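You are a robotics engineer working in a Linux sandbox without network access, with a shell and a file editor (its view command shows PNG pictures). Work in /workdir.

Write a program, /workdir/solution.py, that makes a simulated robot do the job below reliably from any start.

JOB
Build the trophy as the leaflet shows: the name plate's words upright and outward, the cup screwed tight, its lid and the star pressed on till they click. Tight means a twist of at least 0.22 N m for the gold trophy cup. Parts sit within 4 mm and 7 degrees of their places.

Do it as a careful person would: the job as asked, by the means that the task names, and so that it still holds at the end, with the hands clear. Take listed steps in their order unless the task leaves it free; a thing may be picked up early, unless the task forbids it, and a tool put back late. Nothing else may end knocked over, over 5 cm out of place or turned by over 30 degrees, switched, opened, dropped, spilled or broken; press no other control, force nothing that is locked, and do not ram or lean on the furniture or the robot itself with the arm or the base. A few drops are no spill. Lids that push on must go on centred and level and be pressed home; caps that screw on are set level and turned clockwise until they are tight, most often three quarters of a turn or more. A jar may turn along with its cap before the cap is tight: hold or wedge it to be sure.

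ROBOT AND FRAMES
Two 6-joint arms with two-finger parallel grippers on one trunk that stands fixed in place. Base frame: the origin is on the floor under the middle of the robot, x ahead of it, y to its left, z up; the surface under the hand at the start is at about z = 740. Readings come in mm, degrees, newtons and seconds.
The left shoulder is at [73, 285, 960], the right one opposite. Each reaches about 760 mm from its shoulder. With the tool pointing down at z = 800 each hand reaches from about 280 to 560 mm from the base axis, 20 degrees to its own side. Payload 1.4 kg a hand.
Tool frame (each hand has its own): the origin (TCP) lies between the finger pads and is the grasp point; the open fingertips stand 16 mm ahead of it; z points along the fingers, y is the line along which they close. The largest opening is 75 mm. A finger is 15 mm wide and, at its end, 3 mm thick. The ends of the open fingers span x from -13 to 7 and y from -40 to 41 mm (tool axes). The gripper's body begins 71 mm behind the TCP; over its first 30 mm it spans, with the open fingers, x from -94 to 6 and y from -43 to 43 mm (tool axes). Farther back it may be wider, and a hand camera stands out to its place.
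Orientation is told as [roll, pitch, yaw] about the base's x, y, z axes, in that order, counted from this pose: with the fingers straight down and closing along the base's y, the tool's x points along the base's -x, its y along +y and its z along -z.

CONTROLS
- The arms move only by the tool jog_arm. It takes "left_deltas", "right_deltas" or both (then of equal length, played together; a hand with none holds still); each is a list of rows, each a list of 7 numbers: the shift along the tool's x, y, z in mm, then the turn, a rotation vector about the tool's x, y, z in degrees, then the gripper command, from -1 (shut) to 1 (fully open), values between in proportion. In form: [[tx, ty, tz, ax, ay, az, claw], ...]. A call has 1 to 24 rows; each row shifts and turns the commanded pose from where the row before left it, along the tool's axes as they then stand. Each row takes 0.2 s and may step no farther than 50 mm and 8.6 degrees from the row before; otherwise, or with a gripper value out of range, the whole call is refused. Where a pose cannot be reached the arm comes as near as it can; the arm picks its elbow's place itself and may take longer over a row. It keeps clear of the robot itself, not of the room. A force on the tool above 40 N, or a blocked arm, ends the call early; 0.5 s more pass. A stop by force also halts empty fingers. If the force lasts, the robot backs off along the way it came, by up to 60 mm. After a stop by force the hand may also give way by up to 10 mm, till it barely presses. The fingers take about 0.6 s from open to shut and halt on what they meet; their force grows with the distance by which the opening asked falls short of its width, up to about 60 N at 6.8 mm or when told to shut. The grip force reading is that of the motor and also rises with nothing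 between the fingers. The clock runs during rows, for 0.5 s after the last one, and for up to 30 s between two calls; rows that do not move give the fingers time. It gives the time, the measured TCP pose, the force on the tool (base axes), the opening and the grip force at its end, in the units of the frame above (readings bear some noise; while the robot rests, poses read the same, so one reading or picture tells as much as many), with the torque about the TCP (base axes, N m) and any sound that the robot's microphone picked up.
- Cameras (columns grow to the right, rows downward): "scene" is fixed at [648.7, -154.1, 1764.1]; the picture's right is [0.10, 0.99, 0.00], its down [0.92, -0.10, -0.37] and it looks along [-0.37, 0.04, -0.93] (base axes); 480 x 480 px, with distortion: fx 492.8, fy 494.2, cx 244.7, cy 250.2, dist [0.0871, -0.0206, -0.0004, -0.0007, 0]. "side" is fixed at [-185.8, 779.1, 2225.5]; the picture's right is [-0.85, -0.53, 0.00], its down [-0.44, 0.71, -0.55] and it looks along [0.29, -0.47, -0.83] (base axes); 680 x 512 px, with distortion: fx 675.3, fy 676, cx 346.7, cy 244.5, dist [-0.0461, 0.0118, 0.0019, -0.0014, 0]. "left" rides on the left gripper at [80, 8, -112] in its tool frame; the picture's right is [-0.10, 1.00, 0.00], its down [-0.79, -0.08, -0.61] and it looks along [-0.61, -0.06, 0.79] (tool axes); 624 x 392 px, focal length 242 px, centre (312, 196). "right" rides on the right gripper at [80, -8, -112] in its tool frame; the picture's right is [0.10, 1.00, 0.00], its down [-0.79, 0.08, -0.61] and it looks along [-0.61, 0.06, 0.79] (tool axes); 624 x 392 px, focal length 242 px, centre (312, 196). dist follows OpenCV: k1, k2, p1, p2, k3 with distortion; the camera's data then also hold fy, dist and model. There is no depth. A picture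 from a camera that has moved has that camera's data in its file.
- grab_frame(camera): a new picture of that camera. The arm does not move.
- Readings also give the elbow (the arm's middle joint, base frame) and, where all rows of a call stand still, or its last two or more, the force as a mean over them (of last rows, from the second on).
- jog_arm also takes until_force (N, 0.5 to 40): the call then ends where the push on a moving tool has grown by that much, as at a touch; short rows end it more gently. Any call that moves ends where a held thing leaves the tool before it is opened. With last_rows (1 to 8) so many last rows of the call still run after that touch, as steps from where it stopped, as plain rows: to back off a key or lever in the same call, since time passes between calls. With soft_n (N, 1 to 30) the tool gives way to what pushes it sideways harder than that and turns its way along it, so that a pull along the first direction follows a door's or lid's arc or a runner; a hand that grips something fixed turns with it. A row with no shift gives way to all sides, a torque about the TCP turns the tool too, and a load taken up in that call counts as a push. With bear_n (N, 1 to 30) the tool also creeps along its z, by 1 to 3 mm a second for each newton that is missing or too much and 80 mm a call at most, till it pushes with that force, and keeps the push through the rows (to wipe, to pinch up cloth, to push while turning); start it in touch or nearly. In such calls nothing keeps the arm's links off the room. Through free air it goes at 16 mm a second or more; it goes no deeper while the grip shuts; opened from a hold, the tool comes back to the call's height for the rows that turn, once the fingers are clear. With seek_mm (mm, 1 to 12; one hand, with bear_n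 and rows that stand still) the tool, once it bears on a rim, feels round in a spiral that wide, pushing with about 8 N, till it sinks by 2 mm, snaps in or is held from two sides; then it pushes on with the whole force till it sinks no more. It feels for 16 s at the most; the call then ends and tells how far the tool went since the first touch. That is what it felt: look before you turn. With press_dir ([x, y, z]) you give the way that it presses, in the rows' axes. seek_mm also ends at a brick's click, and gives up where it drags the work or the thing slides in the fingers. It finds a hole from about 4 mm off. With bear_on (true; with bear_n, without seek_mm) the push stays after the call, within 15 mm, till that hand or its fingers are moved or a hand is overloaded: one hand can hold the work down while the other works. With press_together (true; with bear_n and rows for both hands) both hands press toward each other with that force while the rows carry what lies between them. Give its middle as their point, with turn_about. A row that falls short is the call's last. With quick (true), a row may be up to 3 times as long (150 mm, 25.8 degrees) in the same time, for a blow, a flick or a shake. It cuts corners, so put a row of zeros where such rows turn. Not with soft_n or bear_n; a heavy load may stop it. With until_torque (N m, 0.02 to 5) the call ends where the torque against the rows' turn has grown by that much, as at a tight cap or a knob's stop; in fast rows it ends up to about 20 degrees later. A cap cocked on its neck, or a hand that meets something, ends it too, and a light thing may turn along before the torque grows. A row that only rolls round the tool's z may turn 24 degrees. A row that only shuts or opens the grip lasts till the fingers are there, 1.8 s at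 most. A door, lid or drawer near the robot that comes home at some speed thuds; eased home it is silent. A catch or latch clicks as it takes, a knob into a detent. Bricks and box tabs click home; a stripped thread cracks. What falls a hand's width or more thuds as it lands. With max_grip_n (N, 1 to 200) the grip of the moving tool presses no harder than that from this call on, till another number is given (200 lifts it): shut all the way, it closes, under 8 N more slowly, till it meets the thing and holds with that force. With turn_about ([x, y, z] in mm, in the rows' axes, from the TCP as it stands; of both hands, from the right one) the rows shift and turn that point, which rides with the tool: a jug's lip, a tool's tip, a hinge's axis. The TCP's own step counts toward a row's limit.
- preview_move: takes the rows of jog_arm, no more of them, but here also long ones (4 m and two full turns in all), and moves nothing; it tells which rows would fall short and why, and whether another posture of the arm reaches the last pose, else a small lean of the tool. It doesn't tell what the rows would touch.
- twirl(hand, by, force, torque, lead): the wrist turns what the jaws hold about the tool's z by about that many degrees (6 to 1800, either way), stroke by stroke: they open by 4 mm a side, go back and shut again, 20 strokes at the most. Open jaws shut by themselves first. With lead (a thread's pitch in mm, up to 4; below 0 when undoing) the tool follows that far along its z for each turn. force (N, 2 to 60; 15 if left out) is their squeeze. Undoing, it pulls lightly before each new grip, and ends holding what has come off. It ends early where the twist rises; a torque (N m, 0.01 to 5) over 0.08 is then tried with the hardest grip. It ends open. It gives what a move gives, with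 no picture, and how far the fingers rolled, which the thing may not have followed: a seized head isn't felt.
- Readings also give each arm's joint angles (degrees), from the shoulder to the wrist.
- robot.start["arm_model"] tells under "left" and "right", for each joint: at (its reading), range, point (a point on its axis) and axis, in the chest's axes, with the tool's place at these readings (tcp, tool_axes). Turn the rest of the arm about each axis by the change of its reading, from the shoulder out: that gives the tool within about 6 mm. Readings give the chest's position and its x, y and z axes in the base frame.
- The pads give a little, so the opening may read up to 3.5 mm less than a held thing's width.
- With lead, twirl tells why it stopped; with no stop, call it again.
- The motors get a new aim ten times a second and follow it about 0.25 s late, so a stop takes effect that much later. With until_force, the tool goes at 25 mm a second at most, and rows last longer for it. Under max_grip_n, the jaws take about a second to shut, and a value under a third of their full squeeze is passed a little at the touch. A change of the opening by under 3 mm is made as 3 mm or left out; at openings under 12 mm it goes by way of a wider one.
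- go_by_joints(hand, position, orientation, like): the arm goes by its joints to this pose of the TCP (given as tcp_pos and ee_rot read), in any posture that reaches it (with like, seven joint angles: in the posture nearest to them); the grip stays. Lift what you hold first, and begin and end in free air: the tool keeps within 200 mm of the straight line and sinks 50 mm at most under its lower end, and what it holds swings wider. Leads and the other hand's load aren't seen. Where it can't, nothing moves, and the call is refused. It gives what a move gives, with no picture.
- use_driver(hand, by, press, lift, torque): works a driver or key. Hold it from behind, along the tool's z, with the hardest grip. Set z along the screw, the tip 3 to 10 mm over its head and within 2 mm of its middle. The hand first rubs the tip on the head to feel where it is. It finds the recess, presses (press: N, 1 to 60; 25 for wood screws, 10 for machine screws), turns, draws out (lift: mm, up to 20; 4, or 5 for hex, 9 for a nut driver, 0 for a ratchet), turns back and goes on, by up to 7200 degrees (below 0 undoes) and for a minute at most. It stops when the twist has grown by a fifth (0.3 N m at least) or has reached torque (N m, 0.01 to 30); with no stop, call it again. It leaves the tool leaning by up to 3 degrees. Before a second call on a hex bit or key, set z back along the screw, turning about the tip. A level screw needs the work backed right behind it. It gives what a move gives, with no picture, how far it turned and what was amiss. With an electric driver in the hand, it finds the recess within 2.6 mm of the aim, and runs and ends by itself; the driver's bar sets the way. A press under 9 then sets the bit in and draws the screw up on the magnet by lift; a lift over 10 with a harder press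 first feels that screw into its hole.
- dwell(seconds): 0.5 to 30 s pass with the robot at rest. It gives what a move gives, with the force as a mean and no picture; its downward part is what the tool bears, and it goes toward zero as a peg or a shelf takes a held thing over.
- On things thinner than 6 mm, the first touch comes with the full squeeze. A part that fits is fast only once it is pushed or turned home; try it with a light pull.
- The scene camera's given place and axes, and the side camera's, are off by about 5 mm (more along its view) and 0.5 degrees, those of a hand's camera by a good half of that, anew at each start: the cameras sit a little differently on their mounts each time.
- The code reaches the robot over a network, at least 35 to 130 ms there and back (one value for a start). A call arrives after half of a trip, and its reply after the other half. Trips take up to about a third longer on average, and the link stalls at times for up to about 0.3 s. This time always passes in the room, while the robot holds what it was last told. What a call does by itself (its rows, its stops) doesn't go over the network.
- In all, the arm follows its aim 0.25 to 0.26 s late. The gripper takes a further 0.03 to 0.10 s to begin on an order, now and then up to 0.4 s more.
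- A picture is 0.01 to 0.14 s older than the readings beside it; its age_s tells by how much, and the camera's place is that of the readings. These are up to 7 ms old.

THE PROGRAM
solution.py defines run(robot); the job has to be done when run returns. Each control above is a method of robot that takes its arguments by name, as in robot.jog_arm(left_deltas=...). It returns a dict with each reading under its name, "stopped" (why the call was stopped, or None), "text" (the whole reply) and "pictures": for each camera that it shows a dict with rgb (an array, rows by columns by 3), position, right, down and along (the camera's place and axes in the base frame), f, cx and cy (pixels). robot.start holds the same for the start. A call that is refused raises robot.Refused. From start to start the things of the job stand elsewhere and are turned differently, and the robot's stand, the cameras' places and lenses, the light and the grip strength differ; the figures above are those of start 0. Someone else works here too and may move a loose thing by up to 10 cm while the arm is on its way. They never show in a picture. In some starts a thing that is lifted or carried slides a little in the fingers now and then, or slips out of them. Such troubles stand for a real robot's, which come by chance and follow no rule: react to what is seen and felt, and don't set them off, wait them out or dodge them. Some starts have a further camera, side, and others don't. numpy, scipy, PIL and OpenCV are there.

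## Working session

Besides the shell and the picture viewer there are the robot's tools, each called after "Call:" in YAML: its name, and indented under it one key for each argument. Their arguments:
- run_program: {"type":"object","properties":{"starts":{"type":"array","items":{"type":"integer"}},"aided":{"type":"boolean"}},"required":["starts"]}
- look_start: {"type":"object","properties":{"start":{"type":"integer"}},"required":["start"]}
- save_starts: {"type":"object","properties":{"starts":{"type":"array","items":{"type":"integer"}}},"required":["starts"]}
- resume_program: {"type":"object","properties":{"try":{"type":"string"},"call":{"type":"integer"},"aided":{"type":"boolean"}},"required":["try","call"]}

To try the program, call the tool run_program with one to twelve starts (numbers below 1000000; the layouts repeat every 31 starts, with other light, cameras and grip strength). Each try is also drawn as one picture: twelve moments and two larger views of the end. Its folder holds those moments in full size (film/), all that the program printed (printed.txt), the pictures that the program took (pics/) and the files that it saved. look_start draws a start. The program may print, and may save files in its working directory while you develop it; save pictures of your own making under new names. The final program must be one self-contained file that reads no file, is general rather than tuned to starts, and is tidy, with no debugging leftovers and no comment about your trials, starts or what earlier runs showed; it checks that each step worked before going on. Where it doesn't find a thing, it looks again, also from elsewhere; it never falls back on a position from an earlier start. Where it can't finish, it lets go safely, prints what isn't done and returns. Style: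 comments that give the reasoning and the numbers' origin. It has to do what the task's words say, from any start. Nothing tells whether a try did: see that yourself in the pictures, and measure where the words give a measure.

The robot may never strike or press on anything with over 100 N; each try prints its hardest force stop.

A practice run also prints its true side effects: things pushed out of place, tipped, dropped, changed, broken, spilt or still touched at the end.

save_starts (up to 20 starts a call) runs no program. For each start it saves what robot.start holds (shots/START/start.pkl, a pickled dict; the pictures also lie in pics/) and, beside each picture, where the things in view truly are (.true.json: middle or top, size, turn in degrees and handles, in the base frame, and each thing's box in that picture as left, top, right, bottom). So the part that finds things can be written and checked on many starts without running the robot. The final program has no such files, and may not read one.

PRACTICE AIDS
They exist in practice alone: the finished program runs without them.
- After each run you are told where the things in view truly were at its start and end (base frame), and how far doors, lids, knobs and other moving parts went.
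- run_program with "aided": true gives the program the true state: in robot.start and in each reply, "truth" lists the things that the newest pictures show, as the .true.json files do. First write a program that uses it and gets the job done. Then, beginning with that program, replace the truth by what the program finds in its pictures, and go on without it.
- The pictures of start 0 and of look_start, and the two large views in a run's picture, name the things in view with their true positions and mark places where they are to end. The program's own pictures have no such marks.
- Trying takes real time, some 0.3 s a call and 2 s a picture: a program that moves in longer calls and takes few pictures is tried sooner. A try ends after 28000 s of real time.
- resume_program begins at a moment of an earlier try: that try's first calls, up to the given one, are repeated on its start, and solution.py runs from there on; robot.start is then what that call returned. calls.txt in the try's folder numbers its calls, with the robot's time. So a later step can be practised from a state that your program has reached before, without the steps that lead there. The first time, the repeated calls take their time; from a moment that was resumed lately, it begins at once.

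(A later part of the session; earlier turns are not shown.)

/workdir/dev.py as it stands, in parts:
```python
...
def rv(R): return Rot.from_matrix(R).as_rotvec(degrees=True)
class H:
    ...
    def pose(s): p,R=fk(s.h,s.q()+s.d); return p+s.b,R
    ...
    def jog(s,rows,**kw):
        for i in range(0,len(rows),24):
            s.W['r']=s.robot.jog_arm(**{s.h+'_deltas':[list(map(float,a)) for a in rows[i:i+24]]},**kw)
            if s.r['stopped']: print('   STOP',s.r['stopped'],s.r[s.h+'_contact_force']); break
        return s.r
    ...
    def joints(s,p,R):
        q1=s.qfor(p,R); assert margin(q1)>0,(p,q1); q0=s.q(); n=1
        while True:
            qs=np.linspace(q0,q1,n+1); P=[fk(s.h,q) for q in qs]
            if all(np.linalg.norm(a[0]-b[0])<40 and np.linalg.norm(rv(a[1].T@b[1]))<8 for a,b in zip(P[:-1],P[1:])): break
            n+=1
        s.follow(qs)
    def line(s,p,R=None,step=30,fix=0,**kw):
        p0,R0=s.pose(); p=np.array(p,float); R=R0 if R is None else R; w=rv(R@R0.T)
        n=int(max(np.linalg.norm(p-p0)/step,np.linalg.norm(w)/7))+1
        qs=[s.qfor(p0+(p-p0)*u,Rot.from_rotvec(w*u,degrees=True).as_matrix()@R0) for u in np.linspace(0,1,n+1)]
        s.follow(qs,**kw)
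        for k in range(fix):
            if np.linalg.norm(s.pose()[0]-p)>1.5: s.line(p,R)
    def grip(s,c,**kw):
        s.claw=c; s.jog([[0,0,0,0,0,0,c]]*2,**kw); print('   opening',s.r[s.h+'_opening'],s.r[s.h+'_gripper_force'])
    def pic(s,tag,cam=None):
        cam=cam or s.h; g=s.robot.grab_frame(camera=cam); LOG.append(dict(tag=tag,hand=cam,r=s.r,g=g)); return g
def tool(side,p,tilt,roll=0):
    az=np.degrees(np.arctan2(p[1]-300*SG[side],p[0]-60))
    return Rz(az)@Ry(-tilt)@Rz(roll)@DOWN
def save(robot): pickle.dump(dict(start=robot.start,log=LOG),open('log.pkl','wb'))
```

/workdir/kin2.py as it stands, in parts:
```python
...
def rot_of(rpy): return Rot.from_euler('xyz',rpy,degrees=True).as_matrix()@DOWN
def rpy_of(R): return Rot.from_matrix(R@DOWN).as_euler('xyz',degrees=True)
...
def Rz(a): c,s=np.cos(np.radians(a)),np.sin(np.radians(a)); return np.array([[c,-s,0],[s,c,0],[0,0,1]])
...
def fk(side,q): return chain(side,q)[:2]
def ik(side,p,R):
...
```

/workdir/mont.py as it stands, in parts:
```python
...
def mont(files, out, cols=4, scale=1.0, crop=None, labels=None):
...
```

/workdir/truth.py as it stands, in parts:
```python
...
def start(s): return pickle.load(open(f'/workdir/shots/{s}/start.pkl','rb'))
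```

View /workdir/start0/pics/000_scene.png

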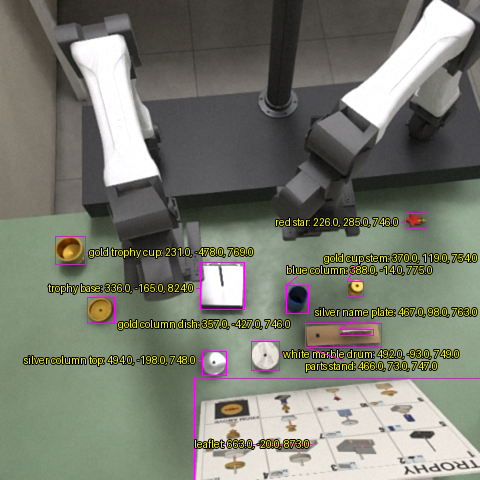

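```bash
cd /workdir && cat cal2.py cal4.py mont.py truth.py ex6.py && ls runs tmp
```

```text
import pickle,sys
from vis0 import *
from mont import mont
np.set_printoptions(precision=2,suppress=True,linewidth=170)
def gripmask(v,h):
    m=np.zeros((v.h,v.w),np.uint8)
    poly=np.array([(250,162),(260,175),(260,294),(310,292),(312,266),(380,260),(368,152),(380,152),(468,226),(499,280),(460,345),(430,392),(215,392),(188,350),(142,276),(152,256),(222,194)])
    if h=='right': poly=poly*[-1,1]+[623,0]
    cv2.fillPoly(m,[poly],1); return m>0
def solve(v,items,c0):
    # coarse: rotation search on the overlap of centres with non-table blobs
    fg=(~table_mask(v)&~v.blocked).astype(np.uint8); fg=cv2.morphologyEx(fg,cv2.MORPH_OPEN,np.ones((3,3)))
    n,lab,st,cen=cv2.connectedComponentsWithStats(fg); ok=(st[:,4]>100)&(st[:,4]<6000); B=v.ray(cen[ok])
    C=np.array([t+[0,0,(sh.outer[-1,1]/2 if hasattr(sh,'outer') else 10)] for sh,R,t in items]); D=C-v.c; D/=np.linalg.norm(D,axis=1)[:,None]
    best=(-1,None)
    pairs=[(i,j) for i in range(len(D)) for j in range(len(B)) if D[i]@B[j]>np.cos(.16)]
    for i,j in pairs:
        for k,l in pairs:
            if k>i and l!=j:
                r=Rot.align_vectors(D[[i,k]],B[[j,l]])[0]
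                if r.magnitude()>.16: continue
                d=np.arccos(np.clip(r.apply(B)@D.T,-1,1)).min(0); sc=np.exp(-(d/.015)**2).sum()
                if sc>best[0]: best=(sc,r)
    if best[0]<2.3: return None
    v.R=best[1].as_matrix()@v.R
    for reach in [6,6,5,4,3,3,2,2,2]:
        A=[];r=[];w=[]
        for sh,R,t in items:
            P,uv,n=contour(v,sh,R,t,2)
            if not len(P): continue
            off,ww=search(v,uv,n,reach); W=P@R.T+t; X=(W-v.c)@v.R
            g=(np.c_[n,-(n*X[:,:2]).sum(1)/X[:,2]]*v.f/X[:,2:])@v.R.T
            A.append(np.c_[-g,-np.cross(W-v.c,g)]); r.append(off); w.append(ww)
        A=np.vstack(A);r=np.concatenate(r);w=np.concatenate(w); x=np.zeros(6)
        for it in range(5):
            ww=w/(1+((r-A@x)/(reach/4))**2)
            H=A.T@(A*ww[:,None])+np.diag([.003]*3+[0]*3); x=np.linalg.solve(H,A.T@(ww*r)+np.r_[.003*(c0-v.c),0,0,0])
        v.c=v.c+x[:3]; v.R=expm(x[3:])@v.R
    return (w*(abs(r)<.7)).sum()/len(r),H
if __name__=='__main__':
  out=[];ims=[]
  for run in sys.argv[1:]:
    D=pickle.load(open(run+'/log.pkl','rb')); T={t['name']:t for t in D['start']['truth']}
    for e in D['log']: T.update({t['name']:t for t in e['g']['truth']})
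    items=[(SH[n],*truepose(t)) for n,t in T.items() if n in SH]
    for e in D['log']:
        h=e['hand']; v=View(e['g']['pictures'][h]); v.blocked=gripmask(v,h); c0,R0=v.c.copy(),v.R.copy()
        res=solve(v,items,c0)
        if res is None: print('fail'); continue
        q=np.array(e['r'][h+'_joint angles'])[J]; Rt=rot_of(e['r'][h+'_ee_rot']); p=np.array(e['r'][h+'_tcp_pos'])
        dR=v.R@R0.T; w=Rot.from_matrix(dR).as_rotvec(degrees=True)
        print(h[0],q.round(0),'dtcp',(v.c+dR@(p-c0)-p).round(1),'rot',w.round(1),'tool',(Rt.T@w).round(1),round(res[0],2))
        out.append(dict(run=run,h=h,q=q,p=p,Rt=Rt,c0=c0,R0=R0,c=v.c,R=v.R,score=res[0],H=res[1],cmd=e['cmd']))
        if len(ims)<4: ims.append(draw(v,items,2))
  pickle.dump(out,open('tmp/cal.pkl','wb')); mont(ims,'tmp/a.png',2,.8)
import pickle,sys
from kin2 import *
from scipy.optimize import least_squares
np.set_printoptions(precision=2,suppress=True,linewidth=190)
D=[d for d in pickle.load(open('tmp/cal.pkl','rb')) if d['score']>.5]
def expm(w): return Rot.from_rotvec(w,degrees=True).as_matrix()
for d in D:
    p,R,P,A=chain(d['h'],d['q']); c=d['c0']
    pts=[(.5*(P[1]+P[2]),1.5,1),(.5*(P[2]+P[3]),1.0,2),(P[4],.5,3),(p+R@[-44,0,-130],.4,4),(p+R@[-40,0,-80],.7,5),(c,.1,5)]
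    d['tau']=np.array([sum(m*9.81e-3*np.cross(x-P[j],[0,0,-1])@A[j] for x,m,l in pts if l>=j) for j in range(6)])
    d['mc']=R.T@(c-p); d['mR']=R.T@d['R0']; d['lag']=ik(d['h'],*d['cmd'])-d['q']
    C=np.linalg.inv(d['H'])*4+np.diag([.5**2]*3+[.002**2]*3); d['W']=np.linalg.cholesky(np.linalg.inv(C)).T
keys=sorted({(d['run'],d['h']) for d in D})
G={'off':[4]*6,'mount':[3,3,3,.3,.3,.3],'tau':[.2,.2,.2,1,1,1],'lag':[.3]*6,'base':[20,20,20],'brot':[2,2],'gain':[.03]*6,'len':[5]*4,'sin':[1]*12}
def model(d,g):
    q=d['q']+g.get('off',0)+g.get('tau',0)*d['tau']+g.get('lag',0)*np.tanh(d['lag']/.1)+g.get('gain',0)*(d['q']-[0,0,90,60,90,0])
    if 'sin' in g: q=q+g['sin'][:6]*np.sin(np.radians(q))+g['sin'][6:]*np.cos(np.radians(q))
    p,R,P,A=chain(d['h'],q); m=g.get('mount',np.zeros(6))
    c=p+R@(d['mc']+m[:3]); Rc=R@expm(m[3:])@d['mR']
    if 'len' in g:
        for k in range(4): u=P[k+1]-P[k]; c=c+g['len'][k]*u/np.linalg.norm(u)
    if 'brot' in g: B=expm(np.r_[g['brot'],0]); c=P[0]+B@(c-P[0]); Rc=B@Rc
    c=c+g.get('base',0)
    return np.r_[d['c']-c,Rot.from_matrix(d['R']@Rc.T).as_rotvec()]
for mode in sys.argv[1:]:
  mode=mode.split('+'); print(mode); sig=np.concatenate([G[m] for m in mode]); cut=np.cumsum([len(G[m]) for m in mode])[:-1]
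  for k in keys:
    E=[d for d in D if (d['run'],d['h'])==k]
    un=lambda x:dict(zip(mode,np.split(x,cut)))
    s=least_squares(lambda x:np.concatenate([d['W']@model(d,un(x)) for d in E]+[x/sig]),np.zeros(len(sig)),loss='soft_l1',f_scale=2,x_scale=sig)
    r=np.array([model(d,un(s.x)) for d in E]); chi=[((d['W']@a)**2).sum() for d,a in zip(E,r)]
    print(k[0][-7:],k[1][0],len(E),'chi %.1f'%np.median(chi),'res',(1.48*np.median(abs(r),0)*[1,1,1,57,57,57]),*un(s.x).values())
import sys, numpy as np
from PIL import Image, ImageDraw
def mont(files, out, cols=4, scale=1.0, crop=None, labels=None):
    ims=[Image.open(f).convert('RGB') if isinstance(f,str) else Image.fromarray(f) for f in files]
    if crop: ims=[i.crop(crop) for i in ims]
    ims=[i.resize((int(i.width*scale),int(i.height*scale)),Image.LANCZOS) for i in ims]
    w=max(i.width for i in ims); h=max(i.height for i in ims)
    rows=(len(ims)+cols-1)//cols
    M=Image.new('RGB',(w*cols,h*rows))
    d=ImageDraw.Draw(M)
    for k,i in enumerate(ims):
        M.paste(i,((k%cols)*w,(k//cols)*h))
        lab=labels[k] if labels else (files[k] if isinstance(files[k],str) else str(k))
        d.text(((k%cols)*w+2,(k//cols)*h+2),str(lab)[-40:],fill=(255,0,255))
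    M.save(out)
def crops(items,out,cols=3,size=120,scale=5,rot=True):
    ims=[]
    for f,x,y in items:
        im=Image.open(f).convert('RGB') if isinstance(f,str) else Image.fromarray(f)
        im=im.crop((x-size//2,y-size//2,x+size//2,y+size//2)).resize((size*scale,size*scale),Image.BICUBIC)
        ims.append(np.array(im.rotate(180) if rot else im))
    mont(ims,out,cols)
import json,glob,pickle
def truth(s):
    T={}
    for f in sorted(glob.glob(f'/workdir/shots/{s}/pics/*.true.json')):
        for t in json.load(open(f))['things']:
            T.setdefault(t['name'],t)
    return T
def start(s): return pickle.load(open(f'/workdir/shots/{s}/start.pkl','rb'))
def watch(O,X,d,at=(40,0,55)):
    d=np.array(d,float); d/=np.linalg.norm(d); at=np.array(at,float); u=at-[80,0,-112]; u/=np.linalg.norm(u); best=(-1e8,)
    R0=Rot.align_vectors([d],[u])[0].as_matrix()
    for a in range(0,360,10):
        R=Rot.from_rotvec(d*a,degrees=True).as_matrix()@R0; p=X-R@at; q=O.qfor(p,R)
        m=margin(q)
        if q is not None: m=min(m,q[2]-30,20)-abs(q[5])/20
        if m>best[0]: best=(m,p,R)
    print('watch',best[0],best[1]); O.joints(best[1],best[2]); O.line(best[1],best[2],fix=1)
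def run(robot):
    W={'r':robot.start}; L=H(robot,'left',W); R=H(robot,'right',W)
    T={t['name']:t for t in robot.start['truth']}
    try:
        L.joints([330,250,1020],tool('left',[330,250],30))
        R.joints([470,-130,930],Rz(10)@Ry(-30)@DOWN); R.pic('leaflet')
        b=np.array([336.,-165,0])+Rz(-98)@[0,2.5,0]
        # rod tip from close by: tip in front of the camera
        Rr=tool('right',b,40); X=b+[0,0,905]; at=np.array([45,0,-50.])
        R.joints(X-Rr@at+[0,0,60],Rr); R.line(X-Rr@at,Rr,fix=1); R.pic('rodtip'); R.line(X-Rr@at+[0,0,60],Rr)
        R.joints([300,-330,980],tool('right',[300,-330],10))
        # holder from the front and from above
        n=Rz(-98)@[0,-1,0]
        for tilt,off,z,side in [(10,10,850,30),(25,20,815,0),(-10,25,830,-30)]:
            Rr=Rz(-8)@Ry(-tilt)@DOWN; p=b+n*(45+off)+[0,side,z]
            try: R.joints(p+[-20,0,100],Rr); R.line(p,Rr); R.pic('holder'); R.line(p+[-20,0,100],Rr)
            except Exception as e: print(e)
        R.joints([330,-280,1020],tool('right',[330,-280],30))
        for n,z,Rr,dp in [('gold cup stem',768,tool('left',[370,119],0),0),('silver name plate',782,Rz(86)@DOWN,0),('red star',756.5,Rz(81-90)@DOWN,0)]:
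            c=np.array(T[n]['centre']); c[2]=z
            if 'star' in n: Rr=Rz(81)@DOWN; c+=Rz(-9)@[0,8,0]*-1
            L.joints([c[0],c[1],930],Rr); L.line(c+[0,0,50],Rr,fix=1); L.pic(n); L.line(c+[0,0,8],Rr,fix=2); L.line(c,Rr,fix=2); L.pic(n); L.grip(-1); L.pic(n)
            L.line(c+[0,0,60],Rr); L.line([c[0],c[1],940],Rr)
            X=np.array([420.,60,1000]); L.joints(X,Rz(-20)@Ry(-20)@DOWN); L.pic(n+' held')
            watch(R,X+[0,0,-10],[0.34,.94,0],(55,0,25)); R.pic(n+' side')
            L.joints(X+[0,30,10],Rz(-75)@Ry(-55)@DOWN); g=R.pic(n+' below'); print([t for t in g['truth'] if t['name']==n])
            R.joints([330,-280,1020],tool('right',[330,-280],30))
            L.joints([c[0],c[1],940],Rr); L.line(c+[0,0,50],Rr,fix=1); L.line(c+[0,0,20],Rr,fix=2);  L.line(c+[0,0,1],Rr,fix=1); L.grip(1); L.line(c+[0,0,60],Rr); L.line([c[0],c[1],940],Rr)
    finally: save(robot)
runs:
003_start1
004_start0
005_start0
005_start11
005_start4
006_start0
007_start0
008_start0
009_start0
010_start0

tmp:
a.png
b.png
c.png
cal.pkl
d.png
e.png
o.txt
v.py
v2.py
v3.py
v4.py
```

```bash
cd /workdir && ls runs/010_start0 runs/010_start0/pics runs/009_start0/pics && python3 -c "
import pickle
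D=pickle.load(open('runs/010_start0/log.pkl','rb'))
print([(i,e['tag'],e['hand']) for i,e in enumerate(D['log'])])
from mont import mont
import numpy as np
mont([np.rot90(e['g']['pictures'][e['hand']]['rgb'],2) for e in D['log'][:4]],'tmp/a.png',2,1.5)
"
```

```text
runs/009_start0/pics:
000_left.json
000_left.png
000_right.json
000_right.png
000_scene.json
000_scene.png
000_side.json
000_side.png
007_right.json
007_right.png
010_right.json
010_right.png
012_right.json
012_right.png
018_right.json
018_right.png
022_left.json
022_left.png
025_left.json
025_left.png
040_right.json
040_right.png
043_right.json
043_right.png
045_right.json
045_right.png
050_right.json
050_right.png
055_left.json
055_left.png
057_left.json
057_left.png
073_right.json
073_right.png
078_right.json
078_right.png
080_right.json
080_right.png
085_right.json
085_right.png
090_left.json
090_left.png
092_left.json
092_left.png
107_right.json
107_right.png
111_right.json
111_right.png
113_right.json
113_right.png
118_right.json
118_right.png
122_left.json
122_left.png
125_left.json
125_left.png
140_right.json
140_right.png
144_right.json
144_right.png
146_right.json
146_right.png
151_right.json
151_right.png
155_left.json
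155_left.png
158_left.json
158_left.png
172_right.json
172_right.png
177_right.json
177_right.png
179_right.json
179_right.png
183_right.json
183_right.png
188_left.json
188_left.png
190_left.json
190_left.png

runs/010_start0:
calls.txt
film
film.png
log.pkl
pics
printed.txt
solution.py

runs/010_start0/pics:
000_left.json
000_left.png
000_right.json
000_right.png
000_scene.json
000_scene.png
000_side.json
000_side.png
003_right.json
003_right.png
008_right.json
008_right.png
014_right.json
014_right.png
019_right.json
019_right.png
023_right.json
023_right.png
031_left.json
031_left.png
034_left.json
034_left.png
036_left.json
036_left.png
041_left.json
041_left.png
046_right.json
046_right.png
048_right.json
048_right.png
066_left.json
066_left.png
071_left.json
071_left.png
073_left.json
073_left.png
078_left.json
078_left.png
083_right.json
083_right.png
086_right.json
086_right.png
103_left.json
103_left.png
111_left.json
111_left.png
113_left.json
113_left.png
118_left.json
118_left.png
123_right.json
123_right.png
125_right.json
125_right.png
[(0, 'leaflet', 'right'), (1, 'rodtip', 'right'), (2, 'holder', 'right'), (3, 'holder', 'right'), (4, 'holder', 'right'), (5, 'gold cup stem', 'left'), (6, 'gold cup stem', 'left'), (7, 'gold cup stem', 'left'), (8, 'gold cup stem held', 'left'), (9, 'gold cup stem side', 'right'), (10, 'gold cup stem below', 'right'), (11, 'silver name plate', 'left'), (12, 'silver name plate', 'left'), (13, 'silver name plate', 'left'), (14, 'silver name plate held', 'left'), (15, 'silver name plate side', 'right'), (16, 'silver name plate below', 'right'), (17, 'red star', 'left'), (18, 'red star', 'left'), (19, 'red star', 'left'), (20, 'red star held', 'left'), (21, 'red star side', 'right'), (22, 'red star below', 'right')]
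```

View /workdir/tmp/a.png

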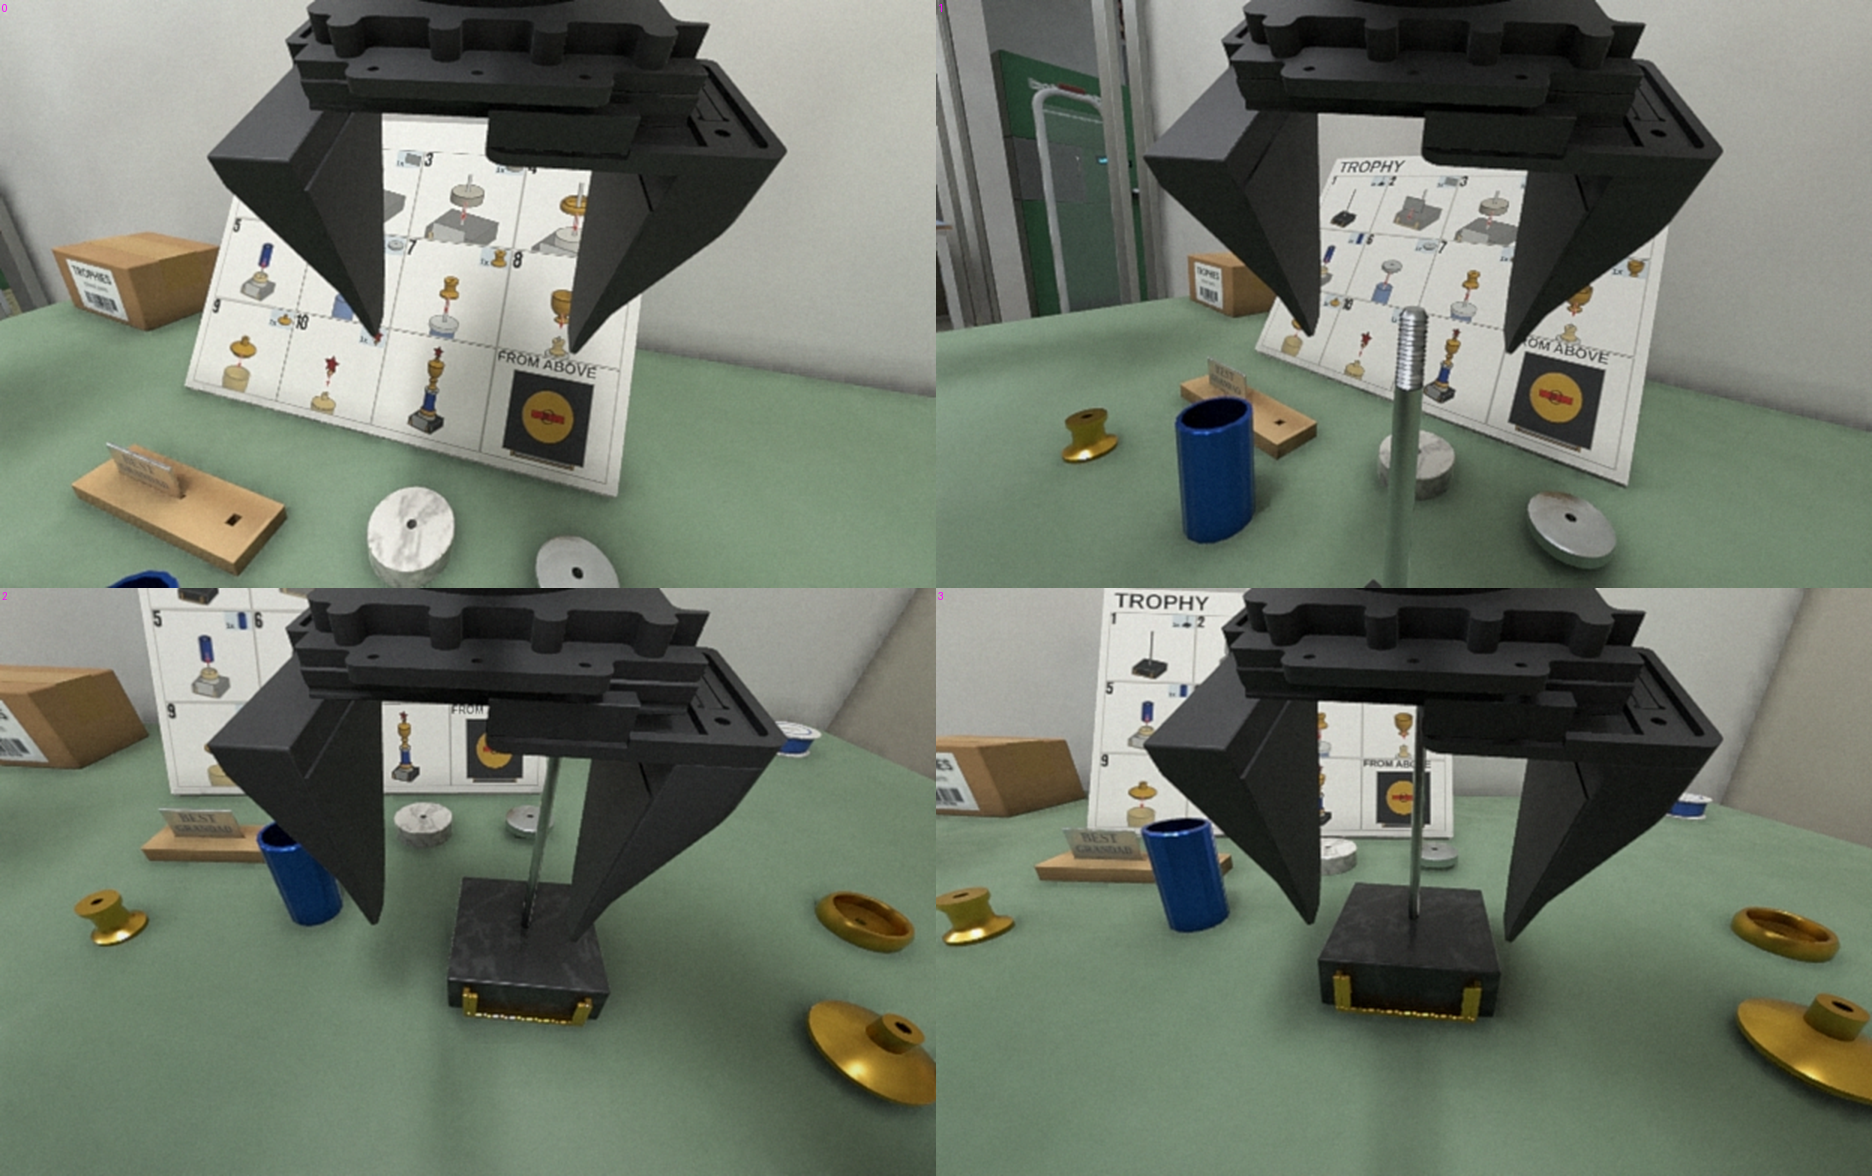

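```bash
cd /workdir && cat > ex7.py <<'EOF'
def tr(A,n,cam=None):
    g=A.pic(n,cam); T={t['name']:t for t in g['truth']}; TT.update(T); return T.get(n)
TT={}
def rodxy():
    b=TT['trophy base']; return np.array(b['centre'][:2])+(Rz(b['yaw'])@[0,2.5,0])[:2]
def pick(A,n,z,tilt,roll=0):
    c=np.array(TT[n]['centre'],float); c[2]=z; Rr=tool(A.h,c,tilt,roll)
    A.claw=1; A.joints([c[0],c[1],960] if tilt>15 else [c[0]-20,c[1],940],tool(A.h,c,max(tilt,25),roll)); A.line(c+[0,0,50],Rr,fix=1); A.line(c+[0,0,8],Rr,fix=2); A.line(c,Rr,fix=1); A.grip(-1)
    A.line(c+[0,0,60],Rr); A.line([c[0]-20,c[1],930],Rr)
def align(A,n,zb,off,Rr,tol=1.1):
    for k in range(5):
        t=tr(A,n); goal=np.r_[rodxy()+off,zb+t['size'][2]/2]; e=goal-t['centre']
        print('  err',e,'tilt',t['tilt'])
        if np.linalg.norm(e[:2])<tol and abs(e[2])<2.5: break
        A.line(A.pose()[0]+e,Rr)
def run(robot):
    W={'r':robot.start}; L=H(robot,'left',W); R=H(robot,'right',W)
    TT.update({t['name']:t for t in robot.start['truth']})
    try:
        L.joints([330,250,1020],tool('left',[330,250],30))
        n='white marble drum'; tilt=20
        pick(R,n,757,tilt)
        Rr=tool('right',rodxy(),tilt)
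        R.joints(np.r_[rodxy(),955],Rr)
        for off in [(0,0),(2,0),(0,2.5),(-2.5,0),(0,-3),(3,3)]:
            align(R,n,915,np.array(off),Rr)
            p0=R.pose()[0]; t0=R.r['clock']
            r=R.jog([[0,0,0,0,0,0,-1]]*4,bear_n=6,seek_mm=5,press_dir=list(map(float,R.pose()[1].T@[0,0,-1])))
            print(off,'moved',R.pose()[0]-p0,'t',r['clock']-t0,r['right_contact_force'],[l for l in r['text'].split('\n') if not l.startswith(('left','right','chest','clock'))])
            t=tr(R,n); b=TT['trophy base']; print('   ',t['centre'],t['tilt'],b['centre'],b['tilt'],b['yaw'])
            if off!=(3,3): R.line(np.r_[R.pose()[0][:2],945],Rr)
        R.grip(1); R.line(R.pose()[0]+[0,0,70],Rr); print(tr(R,n))
    finally: save(robot)
EOF
cat kin2.py dev.py ex7.py > solution.py
```

```text
(no output)
```

Call:
run_program:
  starts: [0]
  aided: true

```text
start 0: the program ran to its end; ended at 117 s after 71 calls; force stops 0; side effects: none; picture: runs/011_start0/film.png
truly, at the start (base frame, mm): trophy base middle [336.0, -165.0, 824.0], turned -98.0 degrees; silver name plate middle [467.0, 98.0, 763.0], turned -94.0 degrees; white marble drum middle [492.0, -93.0, 749.0], turned -76.0 degrees; gold column dish middle [357.0, -427.0, 746.0], turned -138.0 degrees; blue column middle [388.0, -14.0, 775.0], turned -54.0 degrees; silver column top middle [494.0, -198.0, 748.0], turned 39.0 degrees; gold cup stem middle [370.0, 119.0, 754.0], turned 31.0 degrees; gold trophy cup middle [231.0, -478.0, 769.0], turned -164.0 degrees; gold cup lid middle [263.0, -345.0, 755.0], turned -144.0 degrees; red star middle [226.0, 285.0, 746.0], turned -9.0 degrees; parts stand middle [466.0, 73.0, 747.0], turned -94.0 degrees; leaflet middle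 [663.0, -20.0, 873.0], turned -90.0 degrees
truly, at the end (base frame, mm): trophy base middle [332.0, -167.0, 824.0], turned -99.0 degrees; silver name plate middle [467.0, 98.0, 763.0], turned -94.0 degrees; white marble drum middle [357.0, -154.0, 798.0], turned -72.0 degrees; gold column dish middle [357.0, -427.0, 746.0], turned -138.0 degrees; blue column middle [388.0, -14.0, 775.0], turned -54.0 degrees; silver column top middle [494.0, -198.0, 748.0], turned 39.0 degrees; gold cup stem middle [370.0, 119.0, 754.0], turned 31.0 degrees; gold trophy cup middle [231.0, -478.0, 769.0], turned -164.0 degrees; gold cup lid middle [263.0, -345.0, 755.0], turned -144.0 degrees; red star middle [226.0, 285.0, 746.0], turned -9.0 degrees; parts stand middle [466.0, 73.0, 747.0], turned -94.0 degrees; leaflet middle [663.0, -20.0, 873.0], turned -90.0 degrees
   opening 54.0 59.5
  err [  0.5  -6.3 -27. ] tilt 0
  err [-0.5  0.7 -3. ] tilt 1
  err [-0.5  0.7 -3. ] tilt 1
  err [-0.5  0.7  0. ] tilt 0
   STOP stopped in row 4 (right hand): it sank and bears again, or is held from two sides; the commanded pose is now the measured one [0.8, -0.4, -1.3]
(0, 0) moved [ 21.4   9.  -17.7] t 5.700000000000003 [0.8, -0.4, -1.3] ['the right tool went since the first touch: [12.1, 5.5, -7.1]', 'stopped in row 4 (right hand): it sank and bears again, or is held from two sides; the commanded pose is now the measured one']
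    [361.0, -156.0, 910.0] 18 [336.0, -165.0, 824.0] 0 -98.0
  err [-15.5  -7.3  -8. ] tilt 25
  err [ 0.5 -0.3  2. ] tilt 26
(2, 0) moved [  1.    0.3 -12. ] t 18.3 [-1.9, 2.3, 5.6] ['the right tool went since the first touch: [-0.5, -0.5, -0.7]']
    [341.0, -164.0, 912.0] 23 [336.0, -165.0, 824.0] 0 -98.0
  err [-3.5  7.1  0. ] tilt 26
  err [-2.5  3.1 -3. ] tilt 25
  err [1.5 1.1 1. ] tilt 25
  err [0.5 1.1 0. ] tilt 24
  err [0.5 0.1 1. ] tilt 24
(0, 2.5) moved [ 27.2  15.3 -68.1] t 13.0 [3.0, 2.0, 0.7] ['the right tool went since the first touch: [3.7, 1.8, -42.9]']
    [361.0, -151.0, 858.0] 36 [333.0, -167.0, 824.0] 0 -99.0
  err [-18.  -11.4  -1. ] tilt 45
  err [ 1.  -1.4 -3. ] tilt 42
  err [-0.  -2.4  0. ] tilt 40
  err [-1.   0.6  0. ] tilt 40
  err [-1.   0.6  0. ] tilt 40
(-2.5, 0) moved [  7.4   3.6 -13.7] t 18.299999999999997 [-1.5, -0.6, 5.7] ['the right tool went since the first touch: [0.8, 0.7, -1.3]']
    [341.0, -164.0, 912.0] 38 [333.0, -167.0, 824.0] 0 -99.0
  err [-0.5 -5.4  1. ] tilt 44
  err [ 1.5 -2.4 -2. ] tilt 43
  err [ 0.5 -0.4  0. ] tilt 41
(0, -3) moved [ 25.6  13.2 -68.5] t 12.599999999999994 [2.6, 0.9, -0.6] []
    [360.0, -159.0, 859.0] 53 [332.0, -167.0, 824.0] 0 -99.0
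  err [-11.5   0.6   0. ] tilt 63
  err [-1.5  1.6 -1. ] tilt 59
  err [ 0.5 -0.4 -1. ] tilt 59
(3, 3) moved [ 20.3  11.4 -71. ] t 12.600000000000009 [1.5, 0.1, -0.5] []
    [357.0, -154.0, 856.0] 56 [332.0, -167.0, 824.0] 0 -99.0
   opening 74.7 0.1
{'name': 'white marble drum', 'centre': [357.0, -154.0, 798.0], 'size': [56.0, 56.0, 18.0], 'yaw': -72.0, 'tilt': 56, 'foot_top_z': [764.0, 831.0]}
```

```bash
cd /workdir
cat > ex8.py <<'EOF'
def run(robot):
    h='right'; out=[]
    p=np.array([350.,-170,930]); R=tool(h,p,15)
    r=robot.go_by_joints(hand=h,position=list(p),orientation=list(map(float,rpy_of(R))))
    qc=ik(h,p,R)
    def go(tag,dq,n=1,still=0):
        nonlocal qc
        P=[fk(h,qc+dq*u) for u in np.linspace(0,1,n+1)]; qc=qc+dq
        r=robot.jog_arm(right_deltas=[list(map(float,[*a[1].T@(b[0]-a[0]),*rv(a[1].T@b[1]),1])) for a,b in zip(P[:-1],P[1:])]+[[0,0,0,0,0,0,1]]*still)
        q=ik(h,np.array(r[h+'_tcp_pos']),rot_of(r[h+'_ee_rot']))
        out.append(dict(tag=tag,dq=dq,n=n,qc=qc.copy(),q=q,qr=np.array(r[h+'_joint angles'])[J],p=r[h+'_tcp_pos'],F=r[h+'_contact_force'],T=r[h+'_torque'],t=r['clock'],stop=r['stopped']))
    go('rest',np.zeros(6))
    s=np.array([1,1,-1,1,1,1.])
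    for sg in (1,-1):
        for k in range(30): go('steps',s*.1*sg)
    for amp in (2,3,5):
        for n in (2,4,10):
            for k in range(4): go('swing',s*amp*(-1)**k,n)
    for amp in (.3,.5,1):
        for n in (1,3):
            go('pre',s*-3,3);go('pre',s*2.5,3)
            for k in range(4): go('on',s*amp,n)
            go('pre',-s*(4*amp-.5),3)
    go('pre',s*-3,3);go('pre',s*3,3)
    for k in range(4): go('rest',np.zeros(6),1,5)
    pickle.dump(out,open('fr.pkl','wb'))
EOF
cat kin2.py dev.py ex8.py > solution.py
```

```text
(no output)
```

Call:
run_program:
  starts: [0,4,35]
  aided: true

```text
start 0: the program ran to its end; ended at 159 s after 146 calls; force stops 0; side effects: none; picture: runs/012_start0/film.png
truly, at the start (base frame, mm): trophy base middle [336.0, -165.0, 824.0], turned -98.0 degrees; silver name plate middle [467.0, 98.0, 763.0], turned -94.0 degrees; white marble drum middle [492.0, -93.0, 749.0], turned -76.0 degrees; gold column dish middle [357.0, -427.0, 746.0], turned -138.0 degrees; blue column middle [388.0, -14.0, 775.0], turned -54.0 degrees; silver column top middle [494.0, -198.0, 748.0], turned 39.0 degrees; gold cup stem middle [370.0, 119.0, 754.0], turned 31.0 degrees; gold trophy cup middle [231.0, -478.0, 769.0], turned -164.0 degrees; gold cup lid middle [263.0, -345.0, 755.0], turned -144.0 degrees; red star middle [226.0, 285.0, 746.0], turned -9.0 degrees; parts stand middle [466.0, 73.0, 747.0], turned -94.0 degrees; leaflet middle [663.0, -20.0, 873.0], turned -90.0 degrees
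truly, at the end (base frame, mm): trophy base middle [336.0, -165.0, 824.0], turned -98.0 degrees; silver name plate middle [467.0, 98.0, 763.0], turned -94.0 degrees; white marble drum middle [492.0, -93.0, 749.0], turned -76.0 degrees; gold column dish middle [357.0, -427.0, 746.0], turned -138.0 degrees; blue column middle [388.0, -14.0, 775.0], turned -54.0 degrees; silver column top middle [494.0, -198.0, 748.0], turned 39.0 degrees; gold cup stem middle [370.0, 119.0, 754.0], turned 31.0 degrees; gold trophy cup middle [231.0, -478.0, 769.0], turned -164.0 degrees; gold cup lid middle [263.0, -345.0, 755.0], turned -144.0 degrees; red star middle [226.0, 285.0, 746.0], turned -9.0 degrees; parts stand middle [466.0, 73.0, 747.0], turned -94.0 degrees; leaflet middle [663.0, -20.0, 873.0], turned -90.0 degrees

start 4: the program ran to its end; ended at 164 s after 146 calls; force stops 0; side effects: none; picture: runs/012_start4/film.png
truly, at the start (base frame, mm): trophy base middle [280.0, -112.0, 824.0], turned -68.0 degrees; silver name plate middle [452.0, 154.0, 763.0], turned -88.0 degrees; white marble drum middle [384.0, 172.0, 749.0], turned 93.0 degrees; gold column dish middle [462.0, -328.0, 746.0], turned -117.0 degrees; blue column middle [265.0, 433.0, 775.0], turned 2.0 degrees; silver column top middle [451.0, -88.0, 748.0], turned 149.0 degrees; gold cup stem middle [216.0, 178.0, 754.0], turned -50.0 degrees; gold trophy cup middle [401.0, -167.0, 769.0], turned -88.0 degrees; gold cup lid middle [330.0, 5.0, 755.0], turned 27.0 degrees; red star middle [468.0, 3.0, 746.0], turned 60.0 degrees; parts stand middle [454.0, 129.0, 747.0], turned -88.0 degrees; leaflet middle [646.0, -21.0, 873.0], turned -88.0 degrees
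truly, at the end (base frame, mm): trophy base middle [280.0, -112.0, 824.0], turned -68.0 degrees; silver name plate middle [452.0, 154.0, 763.0], turned -88.0 degrees; white marble drum middle [384.0, 172.0, 749.0], turned 93.0 degrees; gold column dish middle [462.0, -328.0, 746.0], turned -117.0 degrees; blue column middle [265.0, 433.0, 775.0], turned 2.0 degrees; silver column top middle [451.0, -88.0, 748.0], turned 149.0 degrees; gold cup stem middle [216.0, 178.0, 754.0], turned -50.0 degrees; gold trophy cup middle [401.0, -167.0, 769.0], turned -88.0 degrees; gold cup lid middle [330.0, 5.0, 755.0], turned 27.0 degrees; red star middle [468.0, 3.0, 746.0], turned 60.0 degrees; parts stand middle [454.0, 129.0, 747.0], turned -88.0 degrees; leaflet middle [646.0, -21.0, 873.0], turned -88.0 degrees

start 35: the program ran to its end; ended at 170 s after 146 calls; force stops 0; side effects: none; picture: runs/012_start35/film.png
truly, at the start (base frame, mm): trophy base middle [280.0, -112.0, 824.0], turned -68.0 degrees; silver name plate middle [452.0, 154.0, 763.0], turned -88.0 degrees; white marble drum middle [384.0, 172.0, 749.0], turned 93.0 degrees; gold column dish middle [462.0, -328.0, 746.0], turned -117.0 degrees; blue column middle [265.0, 433.0, 775.0], turned 2.0 degrees; silver column top middle [451.0, -88.0, 748.0], turned 149.0 degrees; gold cup stem middle [216.0, 178.0, 754.0], turned -50.0 degrees; gold trophy cup middle [401.0, -167.0, 769.0], turned -88.0 degrees; gold cup lid middle [330.0, 5.0, 755.0], turned 27.0 degrees; red star middle [468.0, 3.0, 746.0], turned 60.0 degrees; parts stand middle [454.0, 129.0, 747.0], turned -88.0 degrees
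truly, at the end (base frame, mm): trophy base middle [280.0, -112.0, 824.0], turned -68.0 degrees; silver name plate middle [452.0, 154.0, 763.0], turned -88.0 degrees; white marble drum middle [384.0, 172.0, 749.0], turned 93.0 degrees; gold column dish middle [462.0, -328.0, 746.0], turned -117.0 degrees; blue column middle [265.0, 433.0, 775.0], turned 2.0 degrees; silver column top middle [451.0, -88.0, 748.0], turned 149.0 degrees; gold cup stem middle [216.0, 178.0, 754.0], turned -50.0 degrees; gold trophy cup middle [401.0, -167.0, 769.0], turned -88.0 degrees; gold cup lid middle [330.0, 5.0, 755.0], turned 27.0 degrees; red star middle [468.0, 3.0, 746.0], turned 60.0 degrees; parts stand middle [454.0, 129.0, 747.0], turned -88.0 degrees; leaflet middle [646.0, -21.0, 873.0], turned -88.0 degrees
```

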